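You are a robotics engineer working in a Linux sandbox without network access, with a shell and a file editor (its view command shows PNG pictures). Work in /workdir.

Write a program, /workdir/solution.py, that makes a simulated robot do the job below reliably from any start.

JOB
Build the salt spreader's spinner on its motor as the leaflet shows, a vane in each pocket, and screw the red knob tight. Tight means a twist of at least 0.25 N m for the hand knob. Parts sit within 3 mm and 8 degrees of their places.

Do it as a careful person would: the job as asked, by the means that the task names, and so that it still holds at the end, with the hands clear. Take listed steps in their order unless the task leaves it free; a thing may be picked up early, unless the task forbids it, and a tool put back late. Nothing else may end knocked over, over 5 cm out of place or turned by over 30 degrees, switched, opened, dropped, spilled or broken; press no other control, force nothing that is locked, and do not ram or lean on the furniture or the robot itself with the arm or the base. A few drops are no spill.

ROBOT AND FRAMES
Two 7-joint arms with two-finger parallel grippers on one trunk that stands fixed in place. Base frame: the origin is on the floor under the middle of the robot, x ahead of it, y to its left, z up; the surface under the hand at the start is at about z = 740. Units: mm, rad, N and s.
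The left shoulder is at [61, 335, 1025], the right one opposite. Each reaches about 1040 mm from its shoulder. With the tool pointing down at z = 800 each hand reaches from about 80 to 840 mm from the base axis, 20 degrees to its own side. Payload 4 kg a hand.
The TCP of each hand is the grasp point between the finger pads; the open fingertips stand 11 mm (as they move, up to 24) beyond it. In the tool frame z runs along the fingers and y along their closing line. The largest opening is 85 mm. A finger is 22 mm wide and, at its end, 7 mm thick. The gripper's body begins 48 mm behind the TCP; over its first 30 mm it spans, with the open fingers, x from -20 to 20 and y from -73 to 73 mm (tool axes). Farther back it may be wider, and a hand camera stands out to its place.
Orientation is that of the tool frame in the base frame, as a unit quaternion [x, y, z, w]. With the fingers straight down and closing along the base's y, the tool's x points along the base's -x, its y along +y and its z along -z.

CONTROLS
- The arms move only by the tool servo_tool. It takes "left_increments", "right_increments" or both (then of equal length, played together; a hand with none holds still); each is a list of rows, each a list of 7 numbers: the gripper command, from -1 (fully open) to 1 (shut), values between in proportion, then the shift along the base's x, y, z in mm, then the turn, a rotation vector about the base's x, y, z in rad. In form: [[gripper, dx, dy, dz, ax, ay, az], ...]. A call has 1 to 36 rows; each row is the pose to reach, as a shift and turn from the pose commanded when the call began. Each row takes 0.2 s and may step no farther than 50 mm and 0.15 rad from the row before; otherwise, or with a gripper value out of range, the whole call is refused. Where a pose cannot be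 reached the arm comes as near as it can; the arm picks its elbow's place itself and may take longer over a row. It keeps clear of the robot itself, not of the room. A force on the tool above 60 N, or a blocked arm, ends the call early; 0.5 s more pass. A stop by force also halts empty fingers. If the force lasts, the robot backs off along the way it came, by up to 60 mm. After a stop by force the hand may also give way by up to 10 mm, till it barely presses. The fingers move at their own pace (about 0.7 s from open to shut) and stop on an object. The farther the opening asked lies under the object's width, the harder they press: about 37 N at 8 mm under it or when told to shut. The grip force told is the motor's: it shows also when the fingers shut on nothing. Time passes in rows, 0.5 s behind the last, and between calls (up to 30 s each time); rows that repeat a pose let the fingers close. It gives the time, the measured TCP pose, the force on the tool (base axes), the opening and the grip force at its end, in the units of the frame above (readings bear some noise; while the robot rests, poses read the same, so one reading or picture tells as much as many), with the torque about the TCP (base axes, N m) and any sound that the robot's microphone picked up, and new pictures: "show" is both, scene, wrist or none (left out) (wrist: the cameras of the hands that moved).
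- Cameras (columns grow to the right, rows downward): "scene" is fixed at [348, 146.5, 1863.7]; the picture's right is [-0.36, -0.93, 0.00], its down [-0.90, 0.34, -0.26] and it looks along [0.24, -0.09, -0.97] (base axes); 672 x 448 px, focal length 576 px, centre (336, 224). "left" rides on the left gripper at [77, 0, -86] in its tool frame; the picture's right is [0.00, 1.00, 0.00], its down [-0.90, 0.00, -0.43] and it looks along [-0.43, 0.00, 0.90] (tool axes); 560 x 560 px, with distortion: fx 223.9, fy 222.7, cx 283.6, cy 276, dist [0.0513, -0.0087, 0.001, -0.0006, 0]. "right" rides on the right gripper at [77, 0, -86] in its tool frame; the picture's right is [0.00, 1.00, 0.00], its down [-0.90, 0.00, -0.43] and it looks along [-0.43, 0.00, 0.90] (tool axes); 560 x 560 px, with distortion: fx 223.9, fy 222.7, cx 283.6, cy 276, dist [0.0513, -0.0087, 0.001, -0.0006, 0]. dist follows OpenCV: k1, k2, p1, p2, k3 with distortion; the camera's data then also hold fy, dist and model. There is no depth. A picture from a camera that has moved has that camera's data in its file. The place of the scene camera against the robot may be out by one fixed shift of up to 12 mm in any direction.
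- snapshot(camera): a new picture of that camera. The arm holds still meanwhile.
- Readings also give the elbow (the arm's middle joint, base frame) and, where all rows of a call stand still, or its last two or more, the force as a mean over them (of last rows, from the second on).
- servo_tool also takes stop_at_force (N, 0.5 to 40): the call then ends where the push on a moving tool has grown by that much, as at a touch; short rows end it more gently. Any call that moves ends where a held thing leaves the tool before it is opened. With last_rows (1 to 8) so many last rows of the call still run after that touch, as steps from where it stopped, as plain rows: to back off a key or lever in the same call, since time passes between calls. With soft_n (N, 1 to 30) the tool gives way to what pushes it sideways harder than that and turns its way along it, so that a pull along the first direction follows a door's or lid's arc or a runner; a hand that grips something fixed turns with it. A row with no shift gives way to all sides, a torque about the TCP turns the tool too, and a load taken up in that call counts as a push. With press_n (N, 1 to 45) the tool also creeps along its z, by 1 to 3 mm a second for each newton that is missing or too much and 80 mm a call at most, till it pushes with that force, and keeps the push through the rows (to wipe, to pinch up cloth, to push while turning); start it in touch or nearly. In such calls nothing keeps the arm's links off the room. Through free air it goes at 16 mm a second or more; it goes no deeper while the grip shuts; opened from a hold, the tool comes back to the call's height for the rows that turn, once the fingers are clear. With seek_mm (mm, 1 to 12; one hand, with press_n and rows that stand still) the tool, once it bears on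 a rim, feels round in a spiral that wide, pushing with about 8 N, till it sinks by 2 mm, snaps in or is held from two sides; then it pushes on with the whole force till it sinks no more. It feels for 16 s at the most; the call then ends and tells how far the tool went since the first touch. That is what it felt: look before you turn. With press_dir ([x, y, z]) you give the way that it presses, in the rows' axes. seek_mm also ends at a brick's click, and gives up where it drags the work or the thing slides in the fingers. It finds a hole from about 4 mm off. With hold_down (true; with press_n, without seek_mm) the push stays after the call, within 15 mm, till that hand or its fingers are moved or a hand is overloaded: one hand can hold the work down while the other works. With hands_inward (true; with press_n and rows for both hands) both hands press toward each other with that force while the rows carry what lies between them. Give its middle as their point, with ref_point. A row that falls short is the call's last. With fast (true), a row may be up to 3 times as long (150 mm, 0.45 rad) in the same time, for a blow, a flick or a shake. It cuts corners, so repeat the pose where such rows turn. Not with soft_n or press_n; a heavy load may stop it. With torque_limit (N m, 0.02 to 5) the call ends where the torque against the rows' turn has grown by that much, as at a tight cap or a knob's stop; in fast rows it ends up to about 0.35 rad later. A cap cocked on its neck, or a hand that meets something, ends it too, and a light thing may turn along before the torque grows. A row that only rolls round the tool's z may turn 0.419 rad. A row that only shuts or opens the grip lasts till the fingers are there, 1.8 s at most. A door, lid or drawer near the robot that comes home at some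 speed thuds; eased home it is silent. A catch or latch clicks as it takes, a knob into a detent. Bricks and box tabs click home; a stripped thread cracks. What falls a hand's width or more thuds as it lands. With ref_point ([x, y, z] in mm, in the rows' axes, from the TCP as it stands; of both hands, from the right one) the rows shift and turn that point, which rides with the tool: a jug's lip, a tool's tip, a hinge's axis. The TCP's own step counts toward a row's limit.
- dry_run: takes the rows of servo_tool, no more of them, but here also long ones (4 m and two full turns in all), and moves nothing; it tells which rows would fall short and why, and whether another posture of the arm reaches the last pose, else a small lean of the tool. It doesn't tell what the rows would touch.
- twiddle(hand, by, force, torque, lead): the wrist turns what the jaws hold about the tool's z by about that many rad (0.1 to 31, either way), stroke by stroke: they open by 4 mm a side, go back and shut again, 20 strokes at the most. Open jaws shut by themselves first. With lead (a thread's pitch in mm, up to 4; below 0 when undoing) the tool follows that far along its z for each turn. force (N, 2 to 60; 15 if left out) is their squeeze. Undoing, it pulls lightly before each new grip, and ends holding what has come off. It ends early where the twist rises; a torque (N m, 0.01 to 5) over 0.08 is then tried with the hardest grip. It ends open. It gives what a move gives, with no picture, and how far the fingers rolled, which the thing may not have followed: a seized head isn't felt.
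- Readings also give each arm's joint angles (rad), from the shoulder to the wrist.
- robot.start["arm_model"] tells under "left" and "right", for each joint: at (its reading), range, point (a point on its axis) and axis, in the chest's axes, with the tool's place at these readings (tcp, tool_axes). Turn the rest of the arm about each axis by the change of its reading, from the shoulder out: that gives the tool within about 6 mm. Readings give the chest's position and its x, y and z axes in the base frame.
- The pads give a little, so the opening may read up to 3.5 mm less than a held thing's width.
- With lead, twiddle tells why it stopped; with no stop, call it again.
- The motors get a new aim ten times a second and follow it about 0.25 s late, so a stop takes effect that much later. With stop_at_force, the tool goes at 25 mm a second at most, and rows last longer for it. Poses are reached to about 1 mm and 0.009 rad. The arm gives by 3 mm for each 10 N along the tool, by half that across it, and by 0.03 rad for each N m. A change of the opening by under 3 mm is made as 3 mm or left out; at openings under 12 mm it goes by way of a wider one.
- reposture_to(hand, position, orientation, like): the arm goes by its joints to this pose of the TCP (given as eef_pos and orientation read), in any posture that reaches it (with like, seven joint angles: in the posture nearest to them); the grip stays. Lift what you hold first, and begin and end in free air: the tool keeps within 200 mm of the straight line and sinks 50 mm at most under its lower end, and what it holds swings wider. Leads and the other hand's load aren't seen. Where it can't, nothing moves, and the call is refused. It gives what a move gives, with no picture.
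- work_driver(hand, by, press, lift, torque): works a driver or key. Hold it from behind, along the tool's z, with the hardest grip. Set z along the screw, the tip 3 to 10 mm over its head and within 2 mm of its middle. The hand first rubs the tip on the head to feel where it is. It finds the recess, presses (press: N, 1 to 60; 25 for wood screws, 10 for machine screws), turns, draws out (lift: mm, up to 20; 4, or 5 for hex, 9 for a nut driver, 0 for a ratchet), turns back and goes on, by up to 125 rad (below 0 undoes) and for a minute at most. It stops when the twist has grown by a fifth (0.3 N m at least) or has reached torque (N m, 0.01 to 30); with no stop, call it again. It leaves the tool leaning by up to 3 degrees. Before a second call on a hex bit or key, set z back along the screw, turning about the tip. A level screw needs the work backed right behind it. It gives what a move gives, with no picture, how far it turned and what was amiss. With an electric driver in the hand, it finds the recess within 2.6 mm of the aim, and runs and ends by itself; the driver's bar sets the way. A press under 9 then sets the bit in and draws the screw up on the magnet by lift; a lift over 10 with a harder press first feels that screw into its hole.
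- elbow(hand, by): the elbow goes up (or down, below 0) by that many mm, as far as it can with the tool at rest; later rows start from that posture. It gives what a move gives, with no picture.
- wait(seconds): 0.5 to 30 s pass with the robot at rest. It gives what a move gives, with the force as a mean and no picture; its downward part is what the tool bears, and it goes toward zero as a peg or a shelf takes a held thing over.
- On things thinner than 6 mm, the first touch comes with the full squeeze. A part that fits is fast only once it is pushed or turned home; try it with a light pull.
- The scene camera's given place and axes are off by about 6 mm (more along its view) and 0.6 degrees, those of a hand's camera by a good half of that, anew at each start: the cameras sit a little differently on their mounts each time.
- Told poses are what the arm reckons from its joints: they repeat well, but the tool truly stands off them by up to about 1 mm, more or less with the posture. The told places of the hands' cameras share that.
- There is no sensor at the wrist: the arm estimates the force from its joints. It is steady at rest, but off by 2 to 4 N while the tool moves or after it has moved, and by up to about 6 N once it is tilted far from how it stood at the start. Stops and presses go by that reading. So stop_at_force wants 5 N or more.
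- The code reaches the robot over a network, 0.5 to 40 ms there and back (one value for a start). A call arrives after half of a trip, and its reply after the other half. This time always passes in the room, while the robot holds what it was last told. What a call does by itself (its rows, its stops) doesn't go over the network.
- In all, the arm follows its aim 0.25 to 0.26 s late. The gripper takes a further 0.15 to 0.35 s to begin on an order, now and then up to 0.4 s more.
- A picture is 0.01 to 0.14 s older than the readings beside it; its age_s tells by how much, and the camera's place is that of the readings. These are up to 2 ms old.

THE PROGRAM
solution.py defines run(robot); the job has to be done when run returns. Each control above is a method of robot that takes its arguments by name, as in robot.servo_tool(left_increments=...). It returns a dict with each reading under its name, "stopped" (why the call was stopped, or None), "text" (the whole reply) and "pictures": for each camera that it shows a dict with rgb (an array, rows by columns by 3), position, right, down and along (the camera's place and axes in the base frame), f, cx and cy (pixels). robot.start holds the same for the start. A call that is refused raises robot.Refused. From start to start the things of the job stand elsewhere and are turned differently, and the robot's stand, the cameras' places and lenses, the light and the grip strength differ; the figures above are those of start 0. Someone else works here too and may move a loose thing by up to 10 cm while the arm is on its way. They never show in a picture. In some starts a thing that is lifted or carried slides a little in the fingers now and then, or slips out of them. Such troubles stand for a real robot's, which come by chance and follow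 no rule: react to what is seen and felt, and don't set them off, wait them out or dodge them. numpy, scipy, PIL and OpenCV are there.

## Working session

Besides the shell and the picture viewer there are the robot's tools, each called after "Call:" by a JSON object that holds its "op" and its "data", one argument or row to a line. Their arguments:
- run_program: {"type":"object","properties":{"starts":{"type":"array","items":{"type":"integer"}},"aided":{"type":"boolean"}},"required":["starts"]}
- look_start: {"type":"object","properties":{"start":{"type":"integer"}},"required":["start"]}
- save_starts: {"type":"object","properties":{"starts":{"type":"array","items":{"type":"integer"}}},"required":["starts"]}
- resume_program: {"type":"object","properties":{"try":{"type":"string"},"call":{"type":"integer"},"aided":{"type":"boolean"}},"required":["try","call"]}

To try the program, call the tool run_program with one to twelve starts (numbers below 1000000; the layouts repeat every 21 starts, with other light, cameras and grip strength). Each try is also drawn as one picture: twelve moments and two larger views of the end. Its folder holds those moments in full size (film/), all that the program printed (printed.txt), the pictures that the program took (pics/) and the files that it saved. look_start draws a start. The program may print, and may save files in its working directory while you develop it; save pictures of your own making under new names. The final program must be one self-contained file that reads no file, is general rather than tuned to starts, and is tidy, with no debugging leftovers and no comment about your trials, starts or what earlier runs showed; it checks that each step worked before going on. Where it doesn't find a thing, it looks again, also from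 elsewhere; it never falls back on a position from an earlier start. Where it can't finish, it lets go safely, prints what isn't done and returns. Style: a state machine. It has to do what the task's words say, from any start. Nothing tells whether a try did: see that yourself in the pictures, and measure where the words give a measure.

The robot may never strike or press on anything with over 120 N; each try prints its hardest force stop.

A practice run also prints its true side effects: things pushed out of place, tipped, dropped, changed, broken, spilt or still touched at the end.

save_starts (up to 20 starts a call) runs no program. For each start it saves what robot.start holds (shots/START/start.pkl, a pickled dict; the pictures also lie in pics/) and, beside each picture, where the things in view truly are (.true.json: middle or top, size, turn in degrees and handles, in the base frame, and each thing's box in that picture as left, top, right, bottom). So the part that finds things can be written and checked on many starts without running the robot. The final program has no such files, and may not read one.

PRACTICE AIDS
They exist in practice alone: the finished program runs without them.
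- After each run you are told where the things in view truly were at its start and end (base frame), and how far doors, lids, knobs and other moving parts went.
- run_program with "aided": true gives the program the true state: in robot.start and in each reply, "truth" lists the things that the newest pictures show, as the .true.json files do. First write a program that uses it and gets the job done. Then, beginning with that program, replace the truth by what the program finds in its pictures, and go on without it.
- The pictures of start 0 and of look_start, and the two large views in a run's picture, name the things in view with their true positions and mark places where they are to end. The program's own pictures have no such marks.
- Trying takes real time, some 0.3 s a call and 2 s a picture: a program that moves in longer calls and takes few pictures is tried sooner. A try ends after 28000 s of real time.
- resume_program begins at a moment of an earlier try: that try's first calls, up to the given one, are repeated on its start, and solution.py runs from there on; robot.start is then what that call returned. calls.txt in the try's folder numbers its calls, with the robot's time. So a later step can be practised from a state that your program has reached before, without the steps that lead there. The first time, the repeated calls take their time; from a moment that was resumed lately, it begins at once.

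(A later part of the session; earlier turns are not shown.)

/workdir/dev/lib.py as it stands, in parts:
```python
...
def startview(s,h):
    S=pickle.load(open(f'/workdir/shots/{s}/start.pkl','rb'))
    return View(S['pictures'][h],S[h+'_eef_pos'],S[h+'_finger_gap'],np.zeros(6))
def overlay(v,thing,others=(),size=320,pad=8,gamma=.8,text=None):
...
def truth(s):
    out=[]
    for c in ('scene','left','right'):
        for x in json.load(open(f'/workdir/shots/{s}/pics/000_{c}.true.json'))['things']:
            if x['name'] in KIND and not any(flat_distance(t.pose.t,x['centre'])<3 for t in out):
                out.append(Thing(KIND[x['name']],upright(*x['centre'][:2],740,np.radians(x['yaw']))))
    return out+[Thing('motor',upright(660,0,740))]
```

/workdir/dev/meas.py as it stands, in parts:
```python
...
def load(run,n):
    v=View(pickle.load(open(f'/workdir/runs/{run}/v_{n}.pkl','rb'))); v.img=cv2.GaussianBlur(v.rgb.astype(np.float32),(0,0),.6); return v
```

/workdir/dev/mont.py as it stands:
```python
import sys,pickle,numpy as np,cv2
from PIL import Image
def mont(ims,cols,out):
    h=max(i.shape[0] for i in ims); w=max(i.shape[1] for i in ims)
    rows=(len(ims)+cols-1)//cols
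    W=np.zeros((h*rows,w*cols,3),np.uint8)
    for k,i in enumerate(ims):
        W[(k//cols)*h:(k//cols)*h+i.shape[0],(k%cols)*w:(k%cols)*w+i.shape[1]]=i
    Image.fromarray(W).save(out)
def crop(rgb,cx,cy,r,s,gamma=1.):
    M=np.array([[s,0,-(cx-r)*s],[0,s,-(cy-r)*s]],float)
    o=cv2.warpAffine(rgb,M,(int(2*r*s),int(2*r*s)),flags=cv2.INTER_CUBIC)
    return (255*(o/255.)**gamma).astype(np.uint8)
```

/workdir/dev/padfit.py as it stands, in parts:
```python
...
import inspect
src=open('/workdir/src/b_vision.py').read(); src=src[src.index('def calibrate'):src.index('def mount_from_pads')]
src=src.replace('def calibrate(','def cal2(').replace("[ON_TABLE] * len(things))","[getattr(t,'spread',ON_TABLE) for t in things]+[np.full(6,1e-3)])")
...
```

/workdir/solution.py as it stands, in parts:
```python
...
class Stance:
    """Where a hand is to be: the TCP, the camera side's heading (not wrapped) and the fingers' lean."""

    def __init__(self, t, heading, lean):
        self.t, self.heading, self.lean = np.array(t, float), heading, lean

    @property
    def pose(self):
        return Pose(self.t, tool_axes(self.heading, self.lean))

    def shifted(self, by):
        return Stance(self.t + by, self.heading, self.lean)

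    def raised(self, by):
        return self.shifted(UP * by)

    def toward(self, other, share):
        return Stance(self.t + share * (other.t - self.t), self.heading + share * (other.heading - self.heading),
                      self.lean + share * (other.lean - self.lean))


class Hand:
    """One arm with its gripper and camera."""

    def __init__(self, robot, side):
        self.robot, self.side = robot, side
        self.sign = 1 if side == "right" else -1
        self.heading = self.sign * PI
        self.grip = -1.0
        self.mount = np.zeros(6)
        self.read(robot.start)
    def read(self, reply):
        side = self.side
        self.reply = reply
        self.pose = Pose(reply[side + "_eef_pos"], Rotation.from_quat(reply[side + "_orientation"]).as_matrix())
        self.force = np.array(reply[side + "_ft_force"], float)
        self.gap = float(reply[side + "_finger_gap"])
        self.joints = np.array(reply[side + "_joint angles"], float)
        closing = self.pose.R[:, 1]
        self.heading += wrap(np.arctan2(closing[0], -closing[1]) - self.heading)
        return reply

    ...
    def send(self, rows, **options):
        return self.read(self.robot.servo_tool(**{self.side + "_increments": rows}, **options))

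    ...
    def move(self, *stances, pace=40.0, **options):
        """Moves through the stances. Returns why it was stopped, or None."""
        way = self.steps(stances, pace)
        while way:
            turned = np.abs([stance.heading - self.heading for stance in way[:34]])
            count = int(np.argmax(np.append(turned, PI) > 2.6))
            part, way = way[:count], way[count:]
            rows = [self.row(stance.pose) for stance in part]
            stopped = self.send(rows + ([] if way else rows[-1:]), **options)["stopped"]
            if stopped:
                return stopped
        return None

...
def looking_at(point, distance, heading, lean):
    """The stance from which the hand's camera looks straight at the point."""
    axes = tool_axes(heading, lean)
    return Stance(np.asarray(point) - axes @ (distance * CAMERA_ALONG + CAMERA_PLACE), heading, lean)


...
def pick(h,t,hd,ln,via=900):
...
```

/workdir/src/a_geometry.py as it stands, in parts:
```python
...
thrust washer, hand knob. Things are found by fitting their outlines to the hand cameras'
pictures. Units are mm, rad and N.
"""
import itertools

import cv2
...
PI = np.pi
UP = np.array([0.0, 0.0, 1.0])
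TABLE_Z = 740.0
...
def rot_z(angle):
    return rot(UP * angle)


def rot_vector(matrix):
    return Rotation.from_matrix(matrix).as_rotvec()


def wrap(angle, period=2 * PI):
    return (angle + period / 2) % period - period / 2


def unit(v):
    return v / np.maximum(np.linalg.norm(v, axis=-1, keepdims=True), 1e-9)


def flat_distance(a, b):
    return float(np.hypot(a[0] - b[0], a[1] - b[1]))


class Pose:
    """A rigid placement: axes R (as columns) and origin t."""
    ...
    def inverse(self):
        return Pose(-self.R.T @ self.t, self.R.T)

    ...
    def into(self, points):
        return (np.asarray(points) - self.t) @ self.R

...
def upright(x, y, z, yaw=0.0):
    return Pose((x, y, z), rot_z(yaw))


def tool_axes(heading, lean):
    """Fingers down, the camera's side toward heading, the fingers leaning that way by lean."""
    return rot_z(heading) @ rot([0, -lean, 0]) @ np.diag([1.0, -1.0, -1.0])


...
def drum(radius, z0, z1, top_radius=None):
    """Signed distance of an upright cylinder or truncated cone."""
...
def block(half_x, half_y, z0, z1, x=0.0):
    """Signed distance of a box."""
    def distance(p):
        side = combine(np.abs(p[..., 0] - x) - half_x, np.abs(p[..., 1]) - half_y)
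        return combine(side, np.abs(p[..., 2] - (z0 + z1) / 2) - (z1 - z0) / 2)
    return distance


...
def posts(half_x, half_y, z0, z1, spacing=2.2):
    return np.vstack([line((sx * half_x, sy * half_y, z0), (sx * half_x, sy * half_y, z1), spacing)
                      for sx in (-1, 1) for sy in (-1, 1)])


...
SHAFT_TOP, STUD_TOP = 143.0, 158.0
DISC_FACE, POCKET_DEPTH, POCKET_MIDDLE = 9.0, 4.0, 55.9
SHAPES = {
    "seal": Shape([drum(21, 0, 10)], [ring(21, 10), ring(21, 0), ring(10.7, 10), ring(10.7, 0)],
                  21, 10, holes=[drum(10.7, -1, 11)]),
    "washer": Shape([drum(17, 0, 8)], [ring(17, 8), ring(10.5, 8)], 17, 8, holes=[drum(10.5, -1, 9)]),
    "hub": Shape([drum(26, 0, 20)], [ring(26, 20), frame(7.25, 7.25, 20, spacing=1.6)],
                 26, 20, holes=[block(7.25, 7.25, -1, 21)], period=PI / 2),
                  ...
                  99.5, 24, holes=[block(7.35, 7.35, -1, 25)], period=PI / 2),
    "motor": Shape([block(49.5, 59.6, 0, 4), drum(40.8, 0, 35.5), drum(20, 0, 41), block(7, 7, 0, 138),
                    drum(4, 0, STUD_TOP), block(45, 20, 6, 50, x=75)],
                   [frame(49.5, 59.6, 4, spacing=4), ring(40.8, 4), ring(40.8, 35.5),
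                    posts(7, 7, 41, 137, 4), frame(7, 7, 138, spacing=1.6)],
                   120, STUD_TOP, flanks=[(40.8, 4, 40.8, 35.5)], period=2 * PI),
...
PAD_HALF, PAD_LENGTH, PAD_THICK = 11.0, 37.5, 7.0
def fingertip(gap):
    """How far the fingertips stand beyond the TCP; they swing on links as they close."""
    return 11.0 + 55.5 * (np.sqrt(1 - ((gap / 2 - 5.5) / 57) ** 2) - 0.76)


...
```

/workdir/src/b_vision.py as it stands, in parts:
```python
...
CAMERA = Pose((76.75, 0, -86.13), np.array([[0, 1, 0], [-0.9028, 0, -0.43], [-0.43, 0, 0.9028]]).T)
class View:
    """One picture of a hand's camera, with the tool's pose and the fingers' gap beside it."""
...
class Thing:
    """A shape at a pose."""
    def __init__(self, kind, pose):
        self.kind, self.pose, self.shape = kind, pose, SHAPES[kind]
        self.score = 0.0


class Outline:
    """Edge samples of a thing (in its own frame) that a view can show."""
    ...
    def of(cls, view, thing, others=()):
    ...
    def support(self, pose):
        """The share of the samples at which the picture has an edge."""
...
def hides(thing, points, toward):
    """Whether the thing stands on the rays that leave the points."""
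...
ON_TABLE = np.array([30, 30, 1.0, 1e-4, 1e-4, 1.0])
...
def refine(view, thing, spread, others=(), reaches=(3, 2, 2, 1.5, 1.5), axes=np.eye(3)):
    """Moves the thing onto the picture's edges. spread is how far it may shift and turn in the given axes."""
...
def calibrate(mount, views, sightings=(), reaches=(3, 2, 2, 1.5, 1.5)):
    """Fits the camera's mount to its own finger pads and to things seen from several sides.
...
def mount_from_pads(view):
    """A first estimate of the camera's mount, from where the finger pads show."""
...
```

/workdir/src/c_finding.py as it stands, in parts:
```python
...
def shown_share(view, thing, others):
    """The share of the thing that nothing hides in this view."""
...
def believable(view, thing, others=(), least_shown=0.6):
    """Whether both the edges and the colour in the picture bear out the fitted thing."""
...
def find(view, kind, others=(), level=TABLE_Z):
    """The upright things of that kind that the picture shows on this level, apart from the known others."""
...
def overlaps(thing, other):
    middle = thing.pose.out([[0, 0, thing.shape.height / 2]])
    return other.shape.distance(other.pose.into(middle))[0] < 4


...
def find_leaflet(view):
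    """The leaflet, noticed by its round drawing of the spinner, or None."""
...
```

View /tmp/m.png

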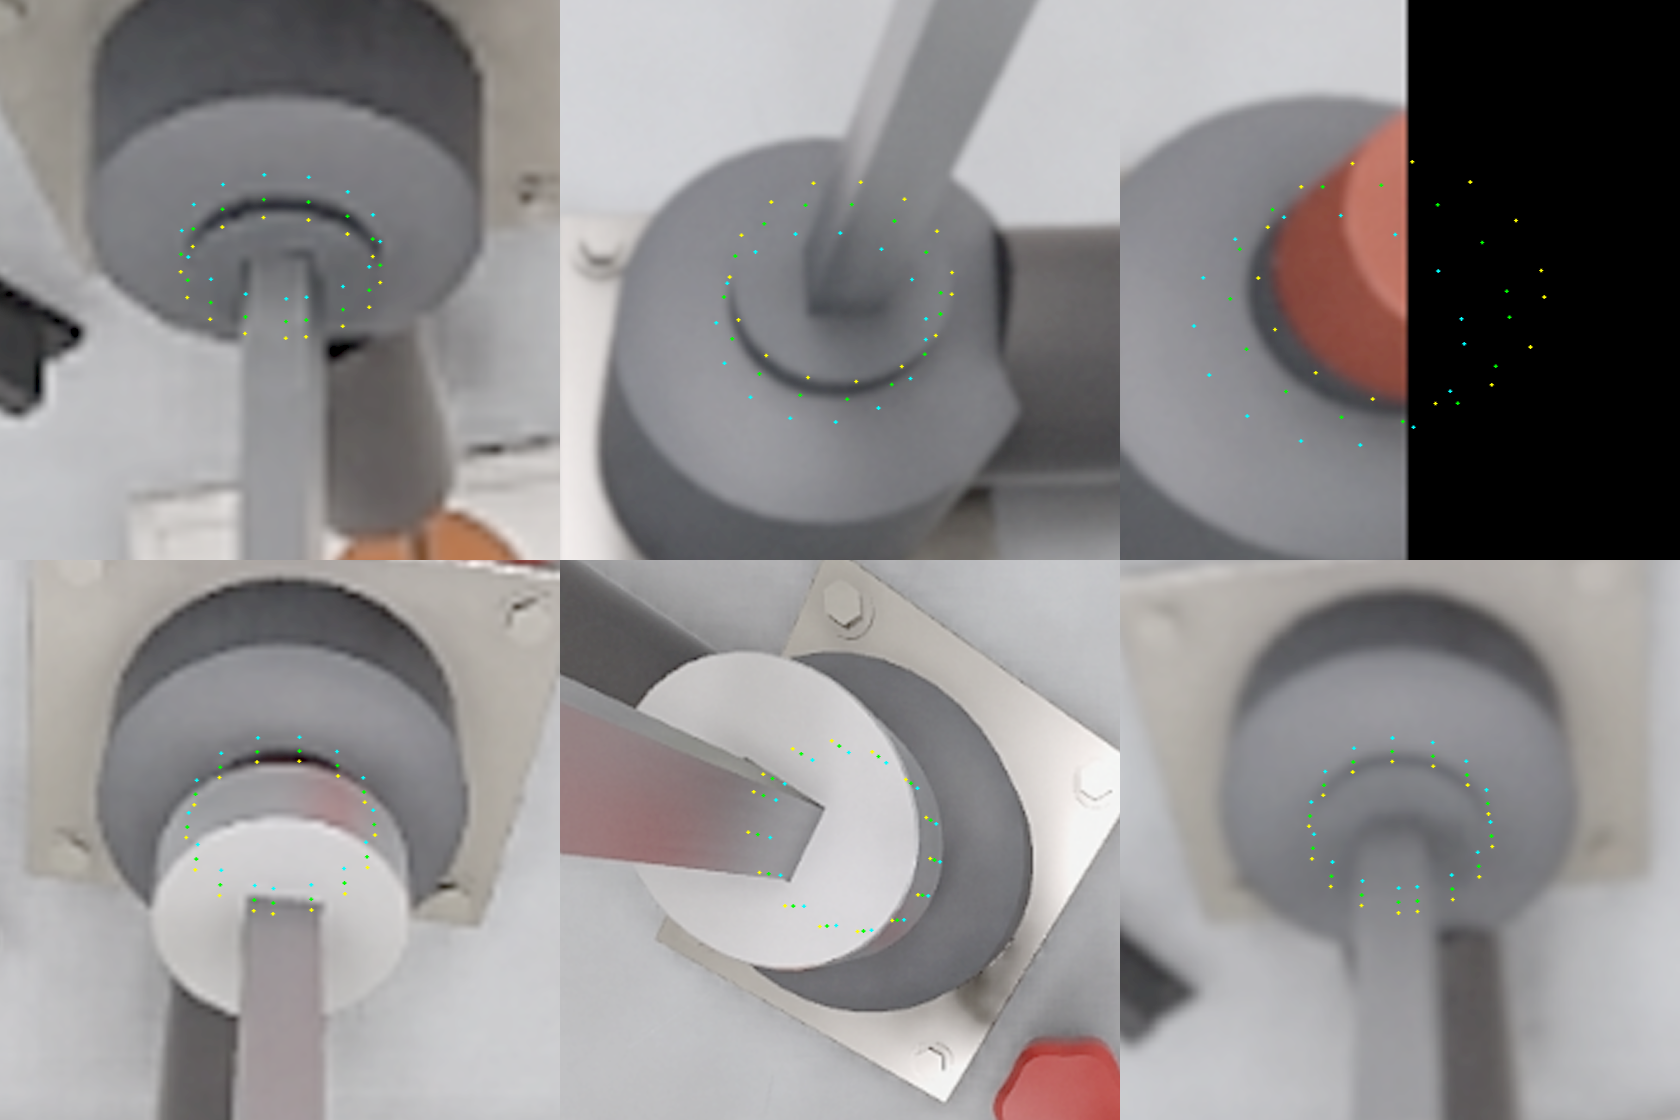

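```bash
cd /workdir; python - <<'E'
p='/workdir/src/a_geometry.py'; s=open(p).read()
s=s.replace('''drum(40.8, 0, 35.5), drum(20, 0, 41), block(7, 7, 0, 138),
                    drum(4, 0, STUD_TOP), block(45, 20, 6, 50, x=75)],''','''drum(40.8, 0, 35.5), drum(40.8, 35.5, 42, 20), drum(20, 0, 45),
                    block(7, 7, 0, 138), drum(4, 0, STUD_TOP), block(45, 20, 6, 50, x=75)],''')
s=s.replace("posts(7, 7, 41, 137, 4)","posts(7, 7, 45, 137, 4)")
s=s.replace("import itertools\n","import enum\nimport itertools\n")
s+='''

def hand_balls(gap):
    """Balls (x, y, z, radius) in the tool frame that together cover the hand and the wrist."""
    tip, half = fingertip(gap), gap / 2
    finger = [(x, half + y, tip - back, 0) for x in (-11, -4, 4, 11) for y in (0, PAD_THICK) for back in (0, 7, 15, 24, 34)]
    finger += [(0, half + 7, tip - back, 7) for back in (14, 22, 30)]
    for x in (-11, 11):
        finger += [(x, half + y, tip - back, 8) for y, back in ((9, 44), (17, 47), (24, 52))]
        finger += [(x, half + 24 + share * (36 - half), tip - 52 - share * (tip + 28), 8) for share in (0.33, 0.67, 1)]
        finger += [(x, half + 7 + share * (6 - half), tip - 44 - share * (tip + 33), 8) for share in (0.33, 0.67)]
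    body = [(0, y, -76, 20) for y in (-20, 0, 20)] + [(0, 0, z, 40) for z in (-110, -140)]
    body += [(0, 0, z, 48) for z in (-180, -225, -270, -310)]
    cameras = [(82, y, -98, 19) for y in (-8, 8)] + [(55, 0, -118, 14)] + [(55, y, -165, 24) for y in (-28, 0, 28)]
    return np.array(finger + [(x, -y, z, r) for x, y, z, r in finger] + body + cameras, float)
'''
open(p,'w').write(s)
p='/workdir/src/b_vision.py'; s=open(p).read()
s=s.replace('''        self.score = 0.0


class Outline''','''        self.score = 0.0            # the share of its edges that its last picture showed
        self.seen_from = np.inf     # how far away the camera was then
        self.doubted = False        # whether a later picture missed it


class Outline''')
open(p,'w').write(s)
E
cat > src/d_hand.py <<'E'


# ---------------------------------------------------------------- the hands

MAX_GAP = 85.0
WRIST_BACK = 309.5      # from the TCP back to the wrist's middle
SHOULDERS = {"left": np.array([60.0, 333.0, 1025.0]), "right": np.array([60.0, -333.0, 1025.0])}
EASY_JOINTS = {"left": [0.1, 0.35, -0.55, 1.35, 0.2, 1.5, 2.5], "right": [-0.5, 0.3, -1.1, 1.4, 0.27, 1.6, 2.5]}


class Setback(Exception):
    """A step did not go as planned and has to be thought over."""


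class Stance:
    """Where a hand is to be: the TCP, the camera side's heading (not wrapped) and the fingers' lean."""

    def __init__(self, t, heading, lean):
        self.t, self.heading, self.lean = np.array(t, float), heading, lean

    @property
    def pose(self):
        return Pose(self.t, tool_axes(self.heading, self.lean))

    def shifted(self, by):
        return Stance(self.t + by, self.heading, self.lean)

    def raised(self, by):
        return self.shifted(UP * by)

    def at_least(self, z):
        return self.raised(max(z - self.t[2], 0))

    def toward(self, other, share):
        return Stance(self.t + share * (other.t - self.t), self.heading + share * (other.heading - self.heading),
                      self.lean + share * (other.lean - self.lean))


def looking_at(point, distance, heading, lean):
    """The stance from which the hand's camera looks straight at the point."""
    return Stance(np.asarray(point) - tool_axes(heading, lean) @ CAMERA.out([0, 0, distance]), heading, lean)


def in_steps(stances, pace):
    """The way from the first stance through the others, cut into steps of at most pace mm."""
    way = []
    for last, stance in zip(stances, stances[1:]):
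        turn = np.hypot(stance.heading - last.heading, stance.lean - last.lean)
        count = int(max(1, np.ceil(np.linalg.norm(stance.t - last.t) / pace), np.ceil(turn / 0.125)))
        way += [last.toward(stance, (i + 1) / count) for i in range(count)] + [stance]
    return way


class Hand:
    """One arm with its gripper and camera."""

    def __init__(self, robot, side):
        self.robot, self.side = robot, side
        self.sign = 1 if side == "right" else -1
        self.heading = self.sign * PI
        self.grip = -1.0
        self.mount = np.zeros(6)
        self.motor = None       # the motor's pose as this arm reckons it
        self.read(robot.start)

    def read(self, reply):
        side = self.side
        self.pose = Pose(reply[side + "_eef_pos"], Rotation.from_quat(reply[side + "_orientation"]).as_matrix())
        self.aim = self.pose
        self.gap = float(reply[side + "_finger_gap"])
        self.joints = np.array(reply[side + "_joint angles"], float)
        closing = self.pose.R[:, 1]
        self.heading += wrap(np.arctan2(closing[0], -closing[1]) - self.heading)
        return reply

    @property
    def stance(self):
        return Stance(self.pose.t, self.heading, float(np.arctan2(self.pose.R[2, 0], -self.pose.R[2, 2])))

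    def wrist(self, stance):
        """The way from the shoulder to the wrist in that stance."""
        return stance.t - WRIST_BACK * stance.pose.R[:, 2] - SHOULDERS[self.side]

    def strain(self, stance):
        """How awkward that stance is for the arm; infinite if it is out of reach."""
        wrist, turn = self.wrist(stance), self.sign * stance.heading
        reach = np.linalg.norm(wrist)
        if not (320 < reach < 730 and -2.0 < turn < 3.4) or flat_distance(wrist + SHOULDERS[self.side], (0, 0)) < 230:
            return np.inf
        if np.arccos(unit(wrist) @ stance.pose.R[:, 2]) - np.arccos(reach / 735) > 1.85:
            return np.inf
        return (max(reach - 685, 0) / 15) ** 2 + (max(400 - reach, 0) / 30) ** 2 + 0.25 * (turn - 0.8) ** 2

    def send(self, poses, **options):
        """Plays these poses as rows. Returns why the call was stopped, or None."""
        rows = [[self.grip, *map(float, pose.t - self.aim.t), *map(float, rot_vector(pose.R @ self.aim.R.T))]
                for pose in poses]
        reply = self.read(self.robot.servo_tool(**{self.side + "_increments": rows}, **options))
        if not reply["stopped"] and "press_n" not in options and np.linalg.norm(self.pose.t - poses[-1].t) < 6:
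            self.aim = poses[-1]
        return reply["stopped"]

    def move(self, *stances, pace=40.0, **options):
        """Moves through the stances. Returns why it was stopped, or None."""
        way = in_steps([self.stance, *stances], pace)
        while way:
            turned = np.abs([stance.heading - self.heading for stance in way[:36]])
            count = int(np.argmax(np.append(turned, PI) > 2.8))
            stopped = self.send([stance.pose for stance in way[:count]], **options)
            if stopped:
                return stopped
            way = way[count:]
        return None

    def go(self, *stances, **options):
        """Moves through free air and makes sure that the hand arrives."""
        stopped = self.move(*stances, **options)
        error = self.pose.inverse() @ stances[-1].pose
        if stopped or np.linalg.norm(error.t) > 5 or np.linalg.norm(rot_vector(error.R)) > 0.05:
            raise Setback(f"the {self.side} hand did not get through: {stopped or 'out of reach'}")

    def feel_in(self, width):
        """Presses down lightly and feels round for the hole."""
        return self.send([self.aim] * 3, press_n=9, press_dir=[0, 0, -1], seek_mm=width)

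    def set_gap(self, gap):
        grip = float(np.clip(1 - 2 * gap / MAX_GAP, -1, 1))
        if grip != self.grip:
            self.grip = grip
            self.send([self.aim] * 2)

    def take_easy_posture(self):
        """Brings an arm whose shoulder is wound up into the posture that reaches the whole bench."""
        if abs(self.joints[0] - EASY_JOINTS[self.side][0]) > 1.4:
            self.read(self.robot.reposture_to(
                hand=self.side, position=self.pose.t.tolist(), like=EASY_JOINTS[self.side],
                orientation=Rotation.from_matrix(self.pose.R).as_quat().tolist()))

    def look(self):
        picture = self.robot.snapshot(camera=self.side)["pictures"][self.side]
        return View(picture, self.pose.t, self.gap, self.mount)
E
cat > src/e_planning.py <<'E'


# ---------------------------------------------------------------- the bench

COUNTS = {"disc": 1, "cone": 1, "knob": 1, "seal": 1, "washer": 1, "agitator": 1, "hub": 1, "vane": 4}
FARTHEST_SIGHT = 520.0


class Bench:
    """What is known of the things on the bench."""

    def __init__(self):
        self.motor = self.leaflet = None
        self.loose, self.built = [], []

    def things(self, but=None):
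        return [thing for thing in (self.motor, self.leaflet, *self.built, *self.loose) if thing not in (None, but)]

    def ready(self, kind):
        return [thing for thing in self.loose if thing.kind == kind and not thing.doubted]

    def missing(self, held=None):
        """The kinds of which fewer parts are known than the job has."""
        away = [thing.kind for thing in (*self.built, held) if thing]
        return [kind for kind, count in COUNTS.items() if len(self.ready(kind)) + away.count(kind) < count]

    def notice(self, view, held=None):
        """Checks the loose parts against the picture, and looks in it for those that are missing."""
        for thing in list(self.loose):
            self.check(view, thing, [*self.things(thing), *filter(None, [held])])
        for kind in self.missing(held):
            sure = [thing for thing in (*self.things(), held) if thing and not thing.doubted]
            for thing in find(view, kind, sure):
                thing.seen_from = np.linalg.norm(thing.pose.t - view.camera.t)
                if thing.seen_from < FARTHEST_SIGHT:
                    self.add(thing)

    def check(self, view, thing, others):
        distance = np.linalg.norm(thing.pose.t - view.camera.t)
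        share = shown_share(view, thing, others)[0]
        if distance > FARTHEST_SIGHT or share < 0.6:
            return
        seen = refine(view, Thing(thing.kind, thing.pose), ON_TABLE, others, (4, 3, 2, 2, 1.5, 1.5))
        if believable(view, seen, others, 0.5):
            if distance < thing.seen_from + 60 or flat_distance(seen.pose.t, thing.pose.t) > 4:
                thing.pose = Pose([*seen.pose.t[:2], thing.pose.t[2]], seen.pose.R)
                thing.score, thing.seen_from = seen.score, distance
            thing.doubted = False
        elif share > 0.85:
            thing.doubted = True

    def add(self, thing):
        """Takes a newly found part for the doubted one that it overlaps, or else for the nearest of its kind."""
        self.loose = [old for old in self.loose if not overlaps(thing, old)]
        if thing.kind not in self.missing() or sum(t.kind == thing.kind for t in self.things()) >= COUNTS[thing.kind]:
            doubted = [old for old in self.loose if old.doubted and old.kind == thing.kind]
            if doubted:
                self.loose.remove(min(doubted, key=lambda old: flat_distance(old.pose.t, thing.pose.t)))
        self.loose.append(thing)


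# ---------------------------------------------------------------- planning

def clearance(poses, balls, obstacles):
    """The least room between the obstacles and the balls that ride on these poses."""
    centres = np.concatenate([pose.out(balls[:, :3]) for pose in poses])
    radii = np.tile(balls[:, 3], len(poses))
    if (centres[:, 2] - radii).min() < TABLE_Z + 0.5:
        return -1.0
    least = 60.0
    for thing in obstacles:
        local = thing.pose.into(centres)
        near = np.linalg.norm(local, axis=1) - radii < np.hypot(thing.shape.radius, thing.shape.height) + least
        if near.any():
            least = min(least, (thing.shape.distance(local[near]) - radii[near]).min())
    return least


def load_balls(kind, held):
    """Balls in the tool frame that cover a held part."""
    shape = SHAPES[kind]
    across = np.linspace(-0.9, 0.9, 11 if kind == "disc" else 5) * shape.radius
    grid = np.array(list(itertools.product(across, across, [5.0])))
    middles = grid[shape.distance(grid) < 2] * [1, 1, 0] + [0, 0, shape.height / 2]
    return np.c_[held.out(middles), np.full(len(middles), shape.height / 2)]


def within_reach(hand, stance):
    """The stance, drawn toward the shoulder as far as the arm needs."""
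    wrist = hand.wrist(stance)
    allowed = np.sqrt(max(705 ** 2 - wrist[2] ** 2, 1.0))
    return stance.shifted(np.append(wrist[:2], 0) * min(allowed / np.hypot(*wrist[:2]) - 1, 0))


def route(hand, goal, balls, obstacles):
    """The stances by which the hand gets to the goal, clear of the obstacles."""
    start = hand.stance
    wanted = min(25.0, *(clearance([end.pose], balls, obstacles) - 1 for end in (start, goal)))
    ways = [[goal]]
    for z in TABLE_Z + np.array([0, 130, 200, 260, 330]):
        z = max(z, start.t[2], goal.t[2])
        first, last = (within_reach(hand, end.at_least(z)) for end in (start, goal))
        middle = first.toward(last, 0.5)
        ways += [[first, last, goal], [first, within_reach(hand, middle.shifted([-150, 0, 0])), last, goal]]
    best = (1.0, None)
    for way in ways:
        steps = in_steps([start, *way], 15.0)
        if max(np.linalg.norm(hand.wrist(step)) for step in steps) > 733:
            continue
        room = clearance([step.pose for step in steps], balls, obstacles)
        if room >= wanted:
            return way
        best = max(best, (room, way), key=lambda option: option[0])
    if best[1] is None:
        raise Setback(f"no clear way for the {hand.side} hand")
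    return best[1]


class Grip:
    """How a kind of part is taken."""

    def __init__(self, width, band, leans, turn=0.0, every=None, squeeze=None):
        self.width = width          # between the pads
        self.band = band            # the heights on the part that the pads may cover
        self.leans = leans          # the best one first
        self.turn, self.every = turn, every     # headings against the part's yaw; any if every is None
        self.shut = 0.0 if squeeze is None else width - squeeze

    def headings(self, thing):
        first, step = (thing.pose.yaw + self.turn, self.every) if self.every else (0.0, PI / 12)
        return [h for h in first + step * np.arange(-int(7 / step), int(7 / step) + 1) if abs(h) < 3.4]

    def stance(self, thing, heading, lean):
        """The stance in which the pads cover the band, their lower corner at its foot."""
        low, high = self.band
        middle, slope = (high - low) / 2, np.tan(max(lean, 1e-3))
        ahead = (min(middle / slope, 2 * PAD_HALF / np.cos(lean) - middle * slope) - middle * slope) / 2
        corner = thing.pose.t + UP * low - ahead * np.array([np.cos(heading), np.sin(heading), 0])
        return Stance(corner - tool_axes(heading, lean) @ [-PAD_HALF, 0, fingertip(self.width)], heading, lean)


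GRIPS = {"seal": Grip(42, (2, 10), (0.58, 0.5), squeeze=4),
         "hub": Grip(52, (2.5, 20), (0.58, 0.5)),
         "disc": Grip(35.6, (11.5, 24), (0.47, 0.55)),
         "vane": Grip(11.4, (9, 28), (0.2, 0.35, 0.5, 0.05), every=PI),
         "cone": Grip(58, (4, 15.5), (0.4, 0.3, 0.5)),
         "agitator": Grip(32, (6, 18), (0.5, 0.35, 0.62), turn=PI / 4, every=PI / 2),
         "washer": Grip(34, (1.8, 8), (0.5, 0.35, 0.62)),
         "knob": Grip(38, (10, 28), (0.0,), every=PI / 3)}
ANY_LEANS = (0.3, 0.1, 0.5, 0.7)
SLACK = 13.0            # how much wider than the part the fingers open
HOVER = 55.0            # how high over a grasp the hand stops to look


def placing(held, target, heading, period=None):
    """The stance, near that heading, which brings the held part upright to the target."""
    lean = float(np.arctan2(held.R[0, 2], -held.R[2, 2]))
    if period:
        heading += wrap(target.yaw - Pose(R=tool_axes(heading, lean) @ held.R).yaw, period)
    return Stance(target.t - tool_axes(heading, lean) @ held.t, heading, lean)


def effort(hand, stance, rise, gap, obstacles):
    """The cost of coming down into that stance from rise mm higher; infinite if it can't be done."""
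    strain = max(hand.strain(stance), hand.strain(stance.raised(rise)))
    if strain == np.inf:
        return strain
    room = clearance([stance.raised(z).pose for z in np.linspace(0, rise, int(rise / 18) + 2)], hand_balls(gap), obstacles)
    return strain + (max(12 - room, 0) / 4) ** 2 if room > 1.0 else np.inf


def pick_effort(hand, thing, stance, obstacles):
    cost = effort(hand, stance, HOVER, GRIPS[thing.kind].width + SLACK, obstacles)
    eye = stance.raised(HOVER).pose.out(CAMERA.t)
    points = thing.pose.out(thing.shape.core[::1 + len(thing.shape.core) // 12])
    if cost < np.inf and any(hides(other, points, unit(eye - points)).any() for other in obstacles):
        cost += 4
    return cost


def best_placing(hand, kind, held, target, rise, obstacles, any_yaw=False):
    """The cost and the stance with which the hand best sets the held part on the target."""
    period = None if any_yaw or kind == "knob" else SHAPES[kind].period
    step = period or PI / 4
    options = [placing(held, target, target.yaw + step * turn, period) for turn in range(-int(7 / step), int(7 / step) + 1)]
    costs = [effort(hand, stance, rise, GRIPS[kind].width + SLACK, obstacles) for stance in options]
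    return min(costs), options[int(np.argmin(costs))]


class Plan:
    """A part, the hand and stance that take it, and where it is to go."""

    def __init__(self, hand, part, pick, target, cost, aside):
        self.hand, self.part, self.pick, self.target, self.cost = hand, part, pick, target, cost
        self.aside = aside      # whether the target is a free spot on the table, not the part's seat
        self.grip = GRIPS[part.kind]


def best_plan(hands, parts, target_for, rise, obstacles, failures=(), aside=False):
    """The cheapest way to bring one of the parts to target_for(hand), or None."""
    picks = []
    for part, hand in itertools.product(parts, hands):
        grip, others = GRIPS[part.kind], [thing for thing in obstacles if thing is not part]
        for (rank, lean), heading in itertools.product(enumerate(ANY_LEANS if aside else grip.leans), grip.headings(part)):
            stance = grip.stance(part, heading, lean)
            cost = 1.5 * rank + 4 * max(hand.sign * part.pose.t[1] + 20, 0) / 100
            cost += 5 * sum(side == hand.side and abs(heading - failed) < 0.4 for side, failed in failures)
            picks.append((cost + hand.strain(stance), cost, hand, part, stance, others))
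    best = None
    for least, cost, hand, part, stance, others in sorted(picks, key=lambda pick: pick[0]):
        if least >= (best.cost if best else np.inf):
            break
        cost += pick_effort(hand, part, stance, others)
        if cost < (best.cost if best else np.inf):
            target = target_for(hand)
            cost += best_placing(hand, part.kind, stance.pose.inverse() @ part.pose, target, rise, others, aside)[0] / 2
            if cost < (best.cost if best else np.inf):
                best = Plan(hand, part, stance, target, cost, aside)
    return best


def free_spot(bench, part):
    """A place near the part, well clear of the spinner and of everything else."""
    axis = bench.motor.pose.t
    spots = np.array([(x, y, TABLE_Z + 5) for x in np.arange(430, 621, 10) for y in np.arange(-380, 381, 10)])
    room = np.min([thing.shape.distance(thing.pose.into(spots)) for thing in bench.things(part)], axis=0)
    room = np.minimum(room, np.hypot(*(spots - axis)[:, :2].T) - 130) - part.shape.radius
    best = np.argmax(6 * np.minimum(room, 55) - np.linalg.norm(spots - part.pose.t, axis=1))
    return upright(*spots[best, :2], TABLE_Z)
E
cat > src/f_job.py <<'E'


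# ---------------------------------------------------------------- the job

class Step:
    """A step of the leaflet: a part and the height of its foot over the table when it sits."""

    def __init__(self, kind, seat, pocket=None):
        self.kind, self.seat, self.pocket = kind, seat, pocket
        self.name = kind if pocket is None else f"vane {pocket + 1}"
        self.entry = POCKET_DEPTH if kind == "vane" else max(SHAFT_TOP - seat, 0)     # where its fit begins
        self.rise = 40.0 if kind == "vane" else STUD_TOP + 14 - seat                  # where it is clear

    def place(self, motor, disc=None):
        if self.pocket is None:
            return motor @ upright(0, 0, self.seat)
        turn = rot_z(self.pocket * PI / 2)
        return disc @ Pose(turn @ [POCKET_MIDDLE, 0, DISC_FACE - POCKET_DEPTH], turn)


STEPS = [Step("seal", 45), Step("hub", 55), Step("disc", 75), *(Step("vane", 80, pocket) for pocket in (0, 1, 2, 3)),
         Step("cone", 84), Step("agitator", 118), Step("washer", 136), Step("knob", 144)]

PARKED = {"left": Stance([370, 400, 1010], -2.4, 0.1), "right": Stance([370, -400, 1010], 2.4, 0.1)}
# Heading, lean and distance of the pictures by which a camera is set against the motor.
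MOTOR_VIEWS = [(3.0, -0.3, 260), (1.6, 0.1, 260), (1.57, 0.58, 210), (0, 0.58, 210), (0, 0.3, 250)]
# Points of the table under which the right hand looks for things, and its heading; the left hand mirrors them.
LOOKOUTS = [(450, -200, 0.0), (660, -260, 0.0), (400, -20, 0.0), (500, -330, -1.2), (560, -330, 1.4), (560, -180, 3.0)]
TRIES_PER_STEP = 8
THREAD_PITCH, KNOB_TORQUE = 1.25, 0.45


class State(enum.Enum):
    FIND_MOTOR = enum.auto()
    SET_CAMERAS = enum.auto()
    SURVEY = enum.auto()
    CHOOSE = enum.auto()
    APPROACH = enum.auto()
    GRASP = enum.auto()
    CARRY = enum.auto()
    SET_DOWN = enum.auto()
    INSERT = enum.auto()
    SCREW = enum.auto()
    CHECK = enum.auto()
    RECOVER = enum.auto()
    FINISH = enum.auto()
    END = enum.auto()


class Job:
    """The state machine. Each state is the method of its name, which returns the next state."""

    def __init__(self, robot):
        self.robot = robot
        self.hands = [Hand(robot, "right"), Hand(robot, "left")]
        self.bench = Bench()
        self.steps = list(STEPS)
        self.plan = None
        self.held = None        # the pose of the plan's part in the tool frame, while it is held
        self.tries, self.failures = 0, []

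    def run(self):
        state = State.FIND_MOTOR
        while state is not State.END:
            try:
                state = getattr(self, state.name.lower())()
            except (Setback, self.robot.Refused) as setback:
                print(f"{state.name}: {setback}")
                self.tries += 1
                if state is State.FINISH:
                    break
                state = State.RECOVER if self.tries < 2 * TRIES_PER_STEP else State.FINISH
        if self.steps:
            print("Not done:", ", ".join(step.name for step in self.steps))
        else:
            print("The spinner is built and its knob is tight.")

    # ------------------------------------------------------------ helpers

    @property
    def step(self):
        return self.steps[0]

    def carried(self):
        """The held part where it is now, or None."""
        if self.held is None:
            return None
        self.plan.part.pose = self.plan.hand.pose @ self.held
        return self.plan.part

    def seat(self, hand):
        disc = next((thing.pose for thing in self.bench.built if thing.kind == "disc"), None)
        return self.step.place(hand.motor, disc)

    def travel(self, hand, goal):
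        """Takes the hand to the goal by a clear way, with the other one out of it."""
        for other in self.hands:
            if other is not hand and np.linalg.norm(other.pose.t - PARKED[other.side].t) > 20:
                other.go(*route(other, PARKED[other.side], hand_balls(other.gap), self.bench.things()))
        balls = hand_balls(hand.gap)
        if self.held is not None:
            balls = np.vstack([balls, load_balls(self.plan.part.kind, self.held)])
        hand.go(*route(hand, goal, balls, self.bench.things()), pace=40.0 if self.held is None else 30.0)

    def lookouts(self):
        """Pictures of the bench from one place after the other."""
        for (x, y, heading), hand in itertools.product(LOOKOUTS, self.hands):
            stance = looking_at((x, hand.sign * y, TABLE_Z), 340, hand.sign * heading, 0.44)
            if hand.strain(stance) < np.inf:
                self.travel(hand, stance)
                yield hand.look()

    # ------------------------------------------------------------ getting to know the bench

    def find_motor(self):
        first = [View(self.robot.start["pictures"][hand.side], hand.pose.t, hand.gap, hand.mount) for hand in self.hands]
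        for hand, view in zip(self.hands, first):
            hand.mount = mount_from_pads(view)
            hand.take_easy_posture()
        for view in itertools.chain(first, self.lookouts()):
            found = find(view, "motor")
            if found:
                self.bench.motor = found[0]
                return State.SET_CAMERAS
        print("The motor was not found.")
        return State.FINISH

    def set_cameras(self):
        """Sets each hand's camera, and its idea of the motor's place, by pictures from five sides."""
        bench = self.bench
        for hand in self.hands[::-1]:
            views = []
            for heading, lean, distance in MOTOR_VIEWS:
                self.travel(hand, looking_at(bench.motor.pose.out([0, 0, 100]), distance, hand.sign * heading, lean))
                views.append(hand.look())
            motor = Thing("motor", upright(*bench.motor.pose.t[:2], TABLE_Z, bench.motor.pose.yaw))
            hand.mount = calibrate(hand.mount, views, [(view, motor) for view in views], (7, 5, 4, 3, 2, 2, 1.5, 1.5))
            if np.mean([Outline.of(view, motor).support(motor.pose) for view in views]) < 0.6:
                raise Setback("the pictures of the motor don't agree")
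            hand.motor, bench.motor = upright(*motor.pose.t, motor.pose.yaw), motor
            for view in views[::-1]:
                bench.leaflet = bench.leaflet or find_leaflet(view)
            for view in views[::-2]:
                bench.notice(view)
        return State.SURVEY

    def survey(self):
        """Looks from place after place till every part that is still needed is known."""
        views = self.lookouts()
        while self.bench.missing() or not self.bench.leaflet:
            view = next(views, None)
            if view is None:
                break
            self.bench.leaflet = self.bench.leaflet or find_leaflet(view)
            self.bench.notice(view)
        if self.bench.ready(self.step.kind):
            return State.CHOOSE
        print(f"No {self.step.kind} was found.")
        return State.FINISH

    # ------------------------------------------------------------ taking a part

    def choose(self):
        """Picks the next part and the way to take it. One that is hard to get at is first moved aside."""
        if not self.steps or self.tries >= TRIES_PER_STEP:
            return State.FINISH
        bench, step = self.bench, self.step
        parts = bench.ready(step.kind)
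        if not parts:
            return State.SURVEY
        hemmed_in = self.under_spinner() if step.kind == "disc" else []
        self.plan = None if hemmed_in else best_plan(self.hands, parts, self.seat, step.rise, bench.things(), self.failures)
        for part in hemmed_in or parts:
            if self.plan is None:
                spot = free_spot(bench, part)
                self.plan = best_plan(self.hands, [part], lambda hand: spot, HOVER, bench.things(), self.failures, True)
        if self.plan is None:
            print(f"No way to take the {step.kind}.")
            return State.FINISH
        return State.APPROACH

    def under_spinner(self):
        """The loose parts that the disc and its vanes would put out of easy reach."""
        motor = self.bench.motor
        spinner = [motor] + [Thing("disc", motor.pose.shifted(UP * z)) for z in (75, 87, 99)]

        def hemmed_in(part):
            grip = GRIPS[part.kind]
            return all(pick_effort(hand, part, grip.stance(part, heading, lean), spinner) > 6
                       for hand in self.hands for lean in grip.leans for heading in grip.headings(part))

        return [part for part in self.bench.loose if part.kind != "disc" and not part.doubted
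                and flat_distance(part.pose.t, motor.pose.t) < 190 and hemmed_in(part)]

    def approach(self):
        """Goes over the part and looks at it from close by."""
        plan, hand, part = self.plan, self.plan.hand, self.plan.part
        hand.set_gap(plan.grip.width + SLACK)
        self.travel(hand, plan.pick.raised(HOVER))
        before = part.pose
        part.doubted, part.seen_from = True, np.inf
        self.bench.notice(hand.look())
        if part.doubted or part not in self.bench.loose:
            raise Setback(f"the {part.kind} is not where it was")
        turn = wrap(part.pose.yaw - before.yaw) if plan.grip.every else 0.0
        plan.pick = plan.grip.stance(part, plan.pick.heading + turn, plan.pick.lean)
        if pick_effort(hand, part, plan.pick, self.bench.things(part)) == np.inf:
            raise Setback(f"no room to take the {part.kind} this way")
        return State.GRASP

    def grasp(self):
        plan, hand, part = self.plan, self.plan.hand, self.plan.part
        hand.go(plan.pick.raised(HOVER - 15), pace=15)
        hand.go(plan.pick, pace=5, stop_at_force=10)
        if not self.sight_between_fingers(2.5):
            raise Setback(f"the {part.kind} is not between the fingers")
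        hand.set_gap(plan.grip.shut)
        if not self.still_held() or not self.sight_between_fingers(4.0):
            raise Setback(f"the fingers did not get the {part.kind}")
        self.bench.loose.remove(part)
        self.held = hand.pose.inverse() @ part.pose
        self.held.t[1] = 0.0
        hand.go(hand.stance.raised(HOVER), pace=12)
        return State.CARRY

    def sight_between_fingers(self, within):
        """Measures the part where it lies between the fingers. False if it isn't there."""
        part, view = self.plan.part, self.plan.hand.look()
        seen = refine(view, Thing(part.kind, part.pose), np.array([4, 4, 0.3, 1e-4, 1e-4, 0.2]), reaches=(5, 3, 2, 2, 1.5, 1.5))
        if not believable(view, seen, least_shown=0.2) or flat_distance(seen.pose.t, part.pose.t) > within:
            return False
        part.pose = seen.pose
        return True

    def still_held(self):
        return -5.5 < self.plan.hand.gap - self.plan.grip.width < 4.5

    # ------------------------------------------------------------ putting it in its place

    def carry(self):
        plan, hand = self.plan, self.plan.hand
        rise = HOVER if plan.aside else self.step.rise
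        cost, stance = best_placing(hand, plan.part.kind, self.held, plan.target, rise, self.bench.things(), plan.aside)
        if cost == np.inf:
            raise Setback(f"the {plan.part.kind} can't be set in as it is held")
        self.travel(hand, stance.raised(rise))
        if not self.still_held():
            raise Setback(f"the {plan.part.kind} has slipped out")
        if plan.aside:
            return State.SET_DOWN
        return State.SCREW if plan.part.kind == "knob" else State.INSERT

    def sight_in_hand(self):
        """Looks how the part lies in the fingers now, and returns the picture."""
        hand, part = self.plan.hand, self.carried()
        view = hand.look()
        level = rot_z(hand.heading)
        spin = 0.005 if part.kind in ("vane", "knob") else 0.15
        kept = refine(view, Thing(part.kind, part.pose), np.array([0.3, 0.3, 0.3, 0.003, 0.003, 0.005]), axes=level)
        slid = refine(view, Thing(part.kind, part.pose), np.array([5, 0.4, 5, 0.005, 0.15, spin]),
                      reaches=(8, 6, 4, 3, 2, 2, 1.5, 1.5), axes=level)
        seen = slid if slid.score > kept.score + 0.08 else kept
        if not self.still_held() or not believable(view, seen, least_shown=0.2):
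            raise Setback(f"the {part.kind} does not lie well in the fingers")
        self.held = hand.pose.inverse() @ seen.pose
        return view

    def set_down(self):
        plan, hand = self.plan, self.plan.hand
        self.bench.notice(self.sight_in_hand(), self.carried())
        down = placing(self.held, plan.target, hand.heading)
        hand.go(down.raised(HOVER - 10), pace=15)
        hand.move(down.raised(-0.5), pace=4, stop_at_force=8)
        self.bench.loose.append(self.let_go())
        hand.go(hand.stance.raised(HOVER), pace=15)
        self.bench.notice(hand.look())
        return State.CHOOSE

    def let_go(self):
        part = self.carried()
        self.held = None
        self.plan.hand.set_gap(self.plan.grip.width + SLACK)
        return part

    def insert(self):
        """Lowers the part down the shaft or into its pocket, feeling for the way in where it catches."""
        plan, hand, step = self.plan, self.plan.hand, self.step
        if step.kind == "vane":
            hand.go(hand.stance.raised(18 - step.rise), pace=12)
        view = self.sight_in_hand()
        if step.kind == "vane":
            self.sight_disc(view)
        seated = placing(self.held, self.seat(hand), hand.heading, plan.part.shape.period)
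        hand.go(seated.shifted(UP * (hand.pose.t[2] - seated.t[2])))
        hand.move(seated.raised(step.entry + 3), pace=4, stop_at_force=8)
        for _ in range(3):
            here = seated.shifted(np.append((hand.pose.t - seated.t)[:2], 0)) if _ else seated
            if not hand.move(here.raised(max(step.entry - 7, -1.5)), pace=1.5, stop_at_force=8) and step.entry > 6:
                hand.move(here.raised(-1.5), pace=4, stop_at_force=12)
            if not self.still_held() or hand.pose.t[2] - seated.t[2] < 1.5:
                return State.CHECK
            hand.feel_in(3)
        hand.move(seated.raised(step.rise), pace=8)
        raise Setback(f"the {step.kind} does not go in")

    def sight_disc(self, view):
        """Measures the disc anew, as it has some play on the shaft."""
        disc = next(thing for thing in self.bench.built if thing.kind == "disc")
        others = [*self.bench.built, self.bench.motor, self.carried()]
        seen = refine(view, Thing("disc", disc.pose), np.array([2, 2, 1, 0.005, 0.005, 0.08]), others, (6, 4, 3, 2, 1.5, 1.5))
        if seen.score < 0.6:
            raise Setback("the disc does not show")
        disc.pose = upright(*seen.pose.t, seen.pose.yaw)

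    def screw(self):
        plan, hand, step = self.plan, self.plan.hand, self.step
        self.sight_in_hand()
        seated = placing(self.held, self.seat(hand), hand.heading)
        hand.go(seated.raised(step.rise - 8), pace=5)
        hand.move(seated, pace=1.5, stop_at_force=6)
        for _ in range(6):
            reply = hand.read(self.robot.twiddle(hand=hand.side, by=31, force=25, torque=KNOB_TORQUE, lead=THREAD_PITCH))
            print(reply["text"])
            if reply["stopped"] or hand.pose.t[2] - seated.t[2] < 1:
                break
        return State.CHECK

    def check(self):
        """Lets go, draws back and looks whether the part sits."""
        hand, step = self.plan.hand, self.step
        part = self.let_go()
        hand.go(hand.stance.raised(max(step.rise, 45)), pace=12)
        view, seat = hand.look(), self.seat(hand)
        others = self.bench.things()
        turn = wrap(part.pose.yaw - seat.yaw, part.shape.period or 2 * PI)
        seen = refine(view, Thing(part.kind, Pose(seat.t, rot_z(part.pose.yaw - turn * (part.kind != "knob")))),
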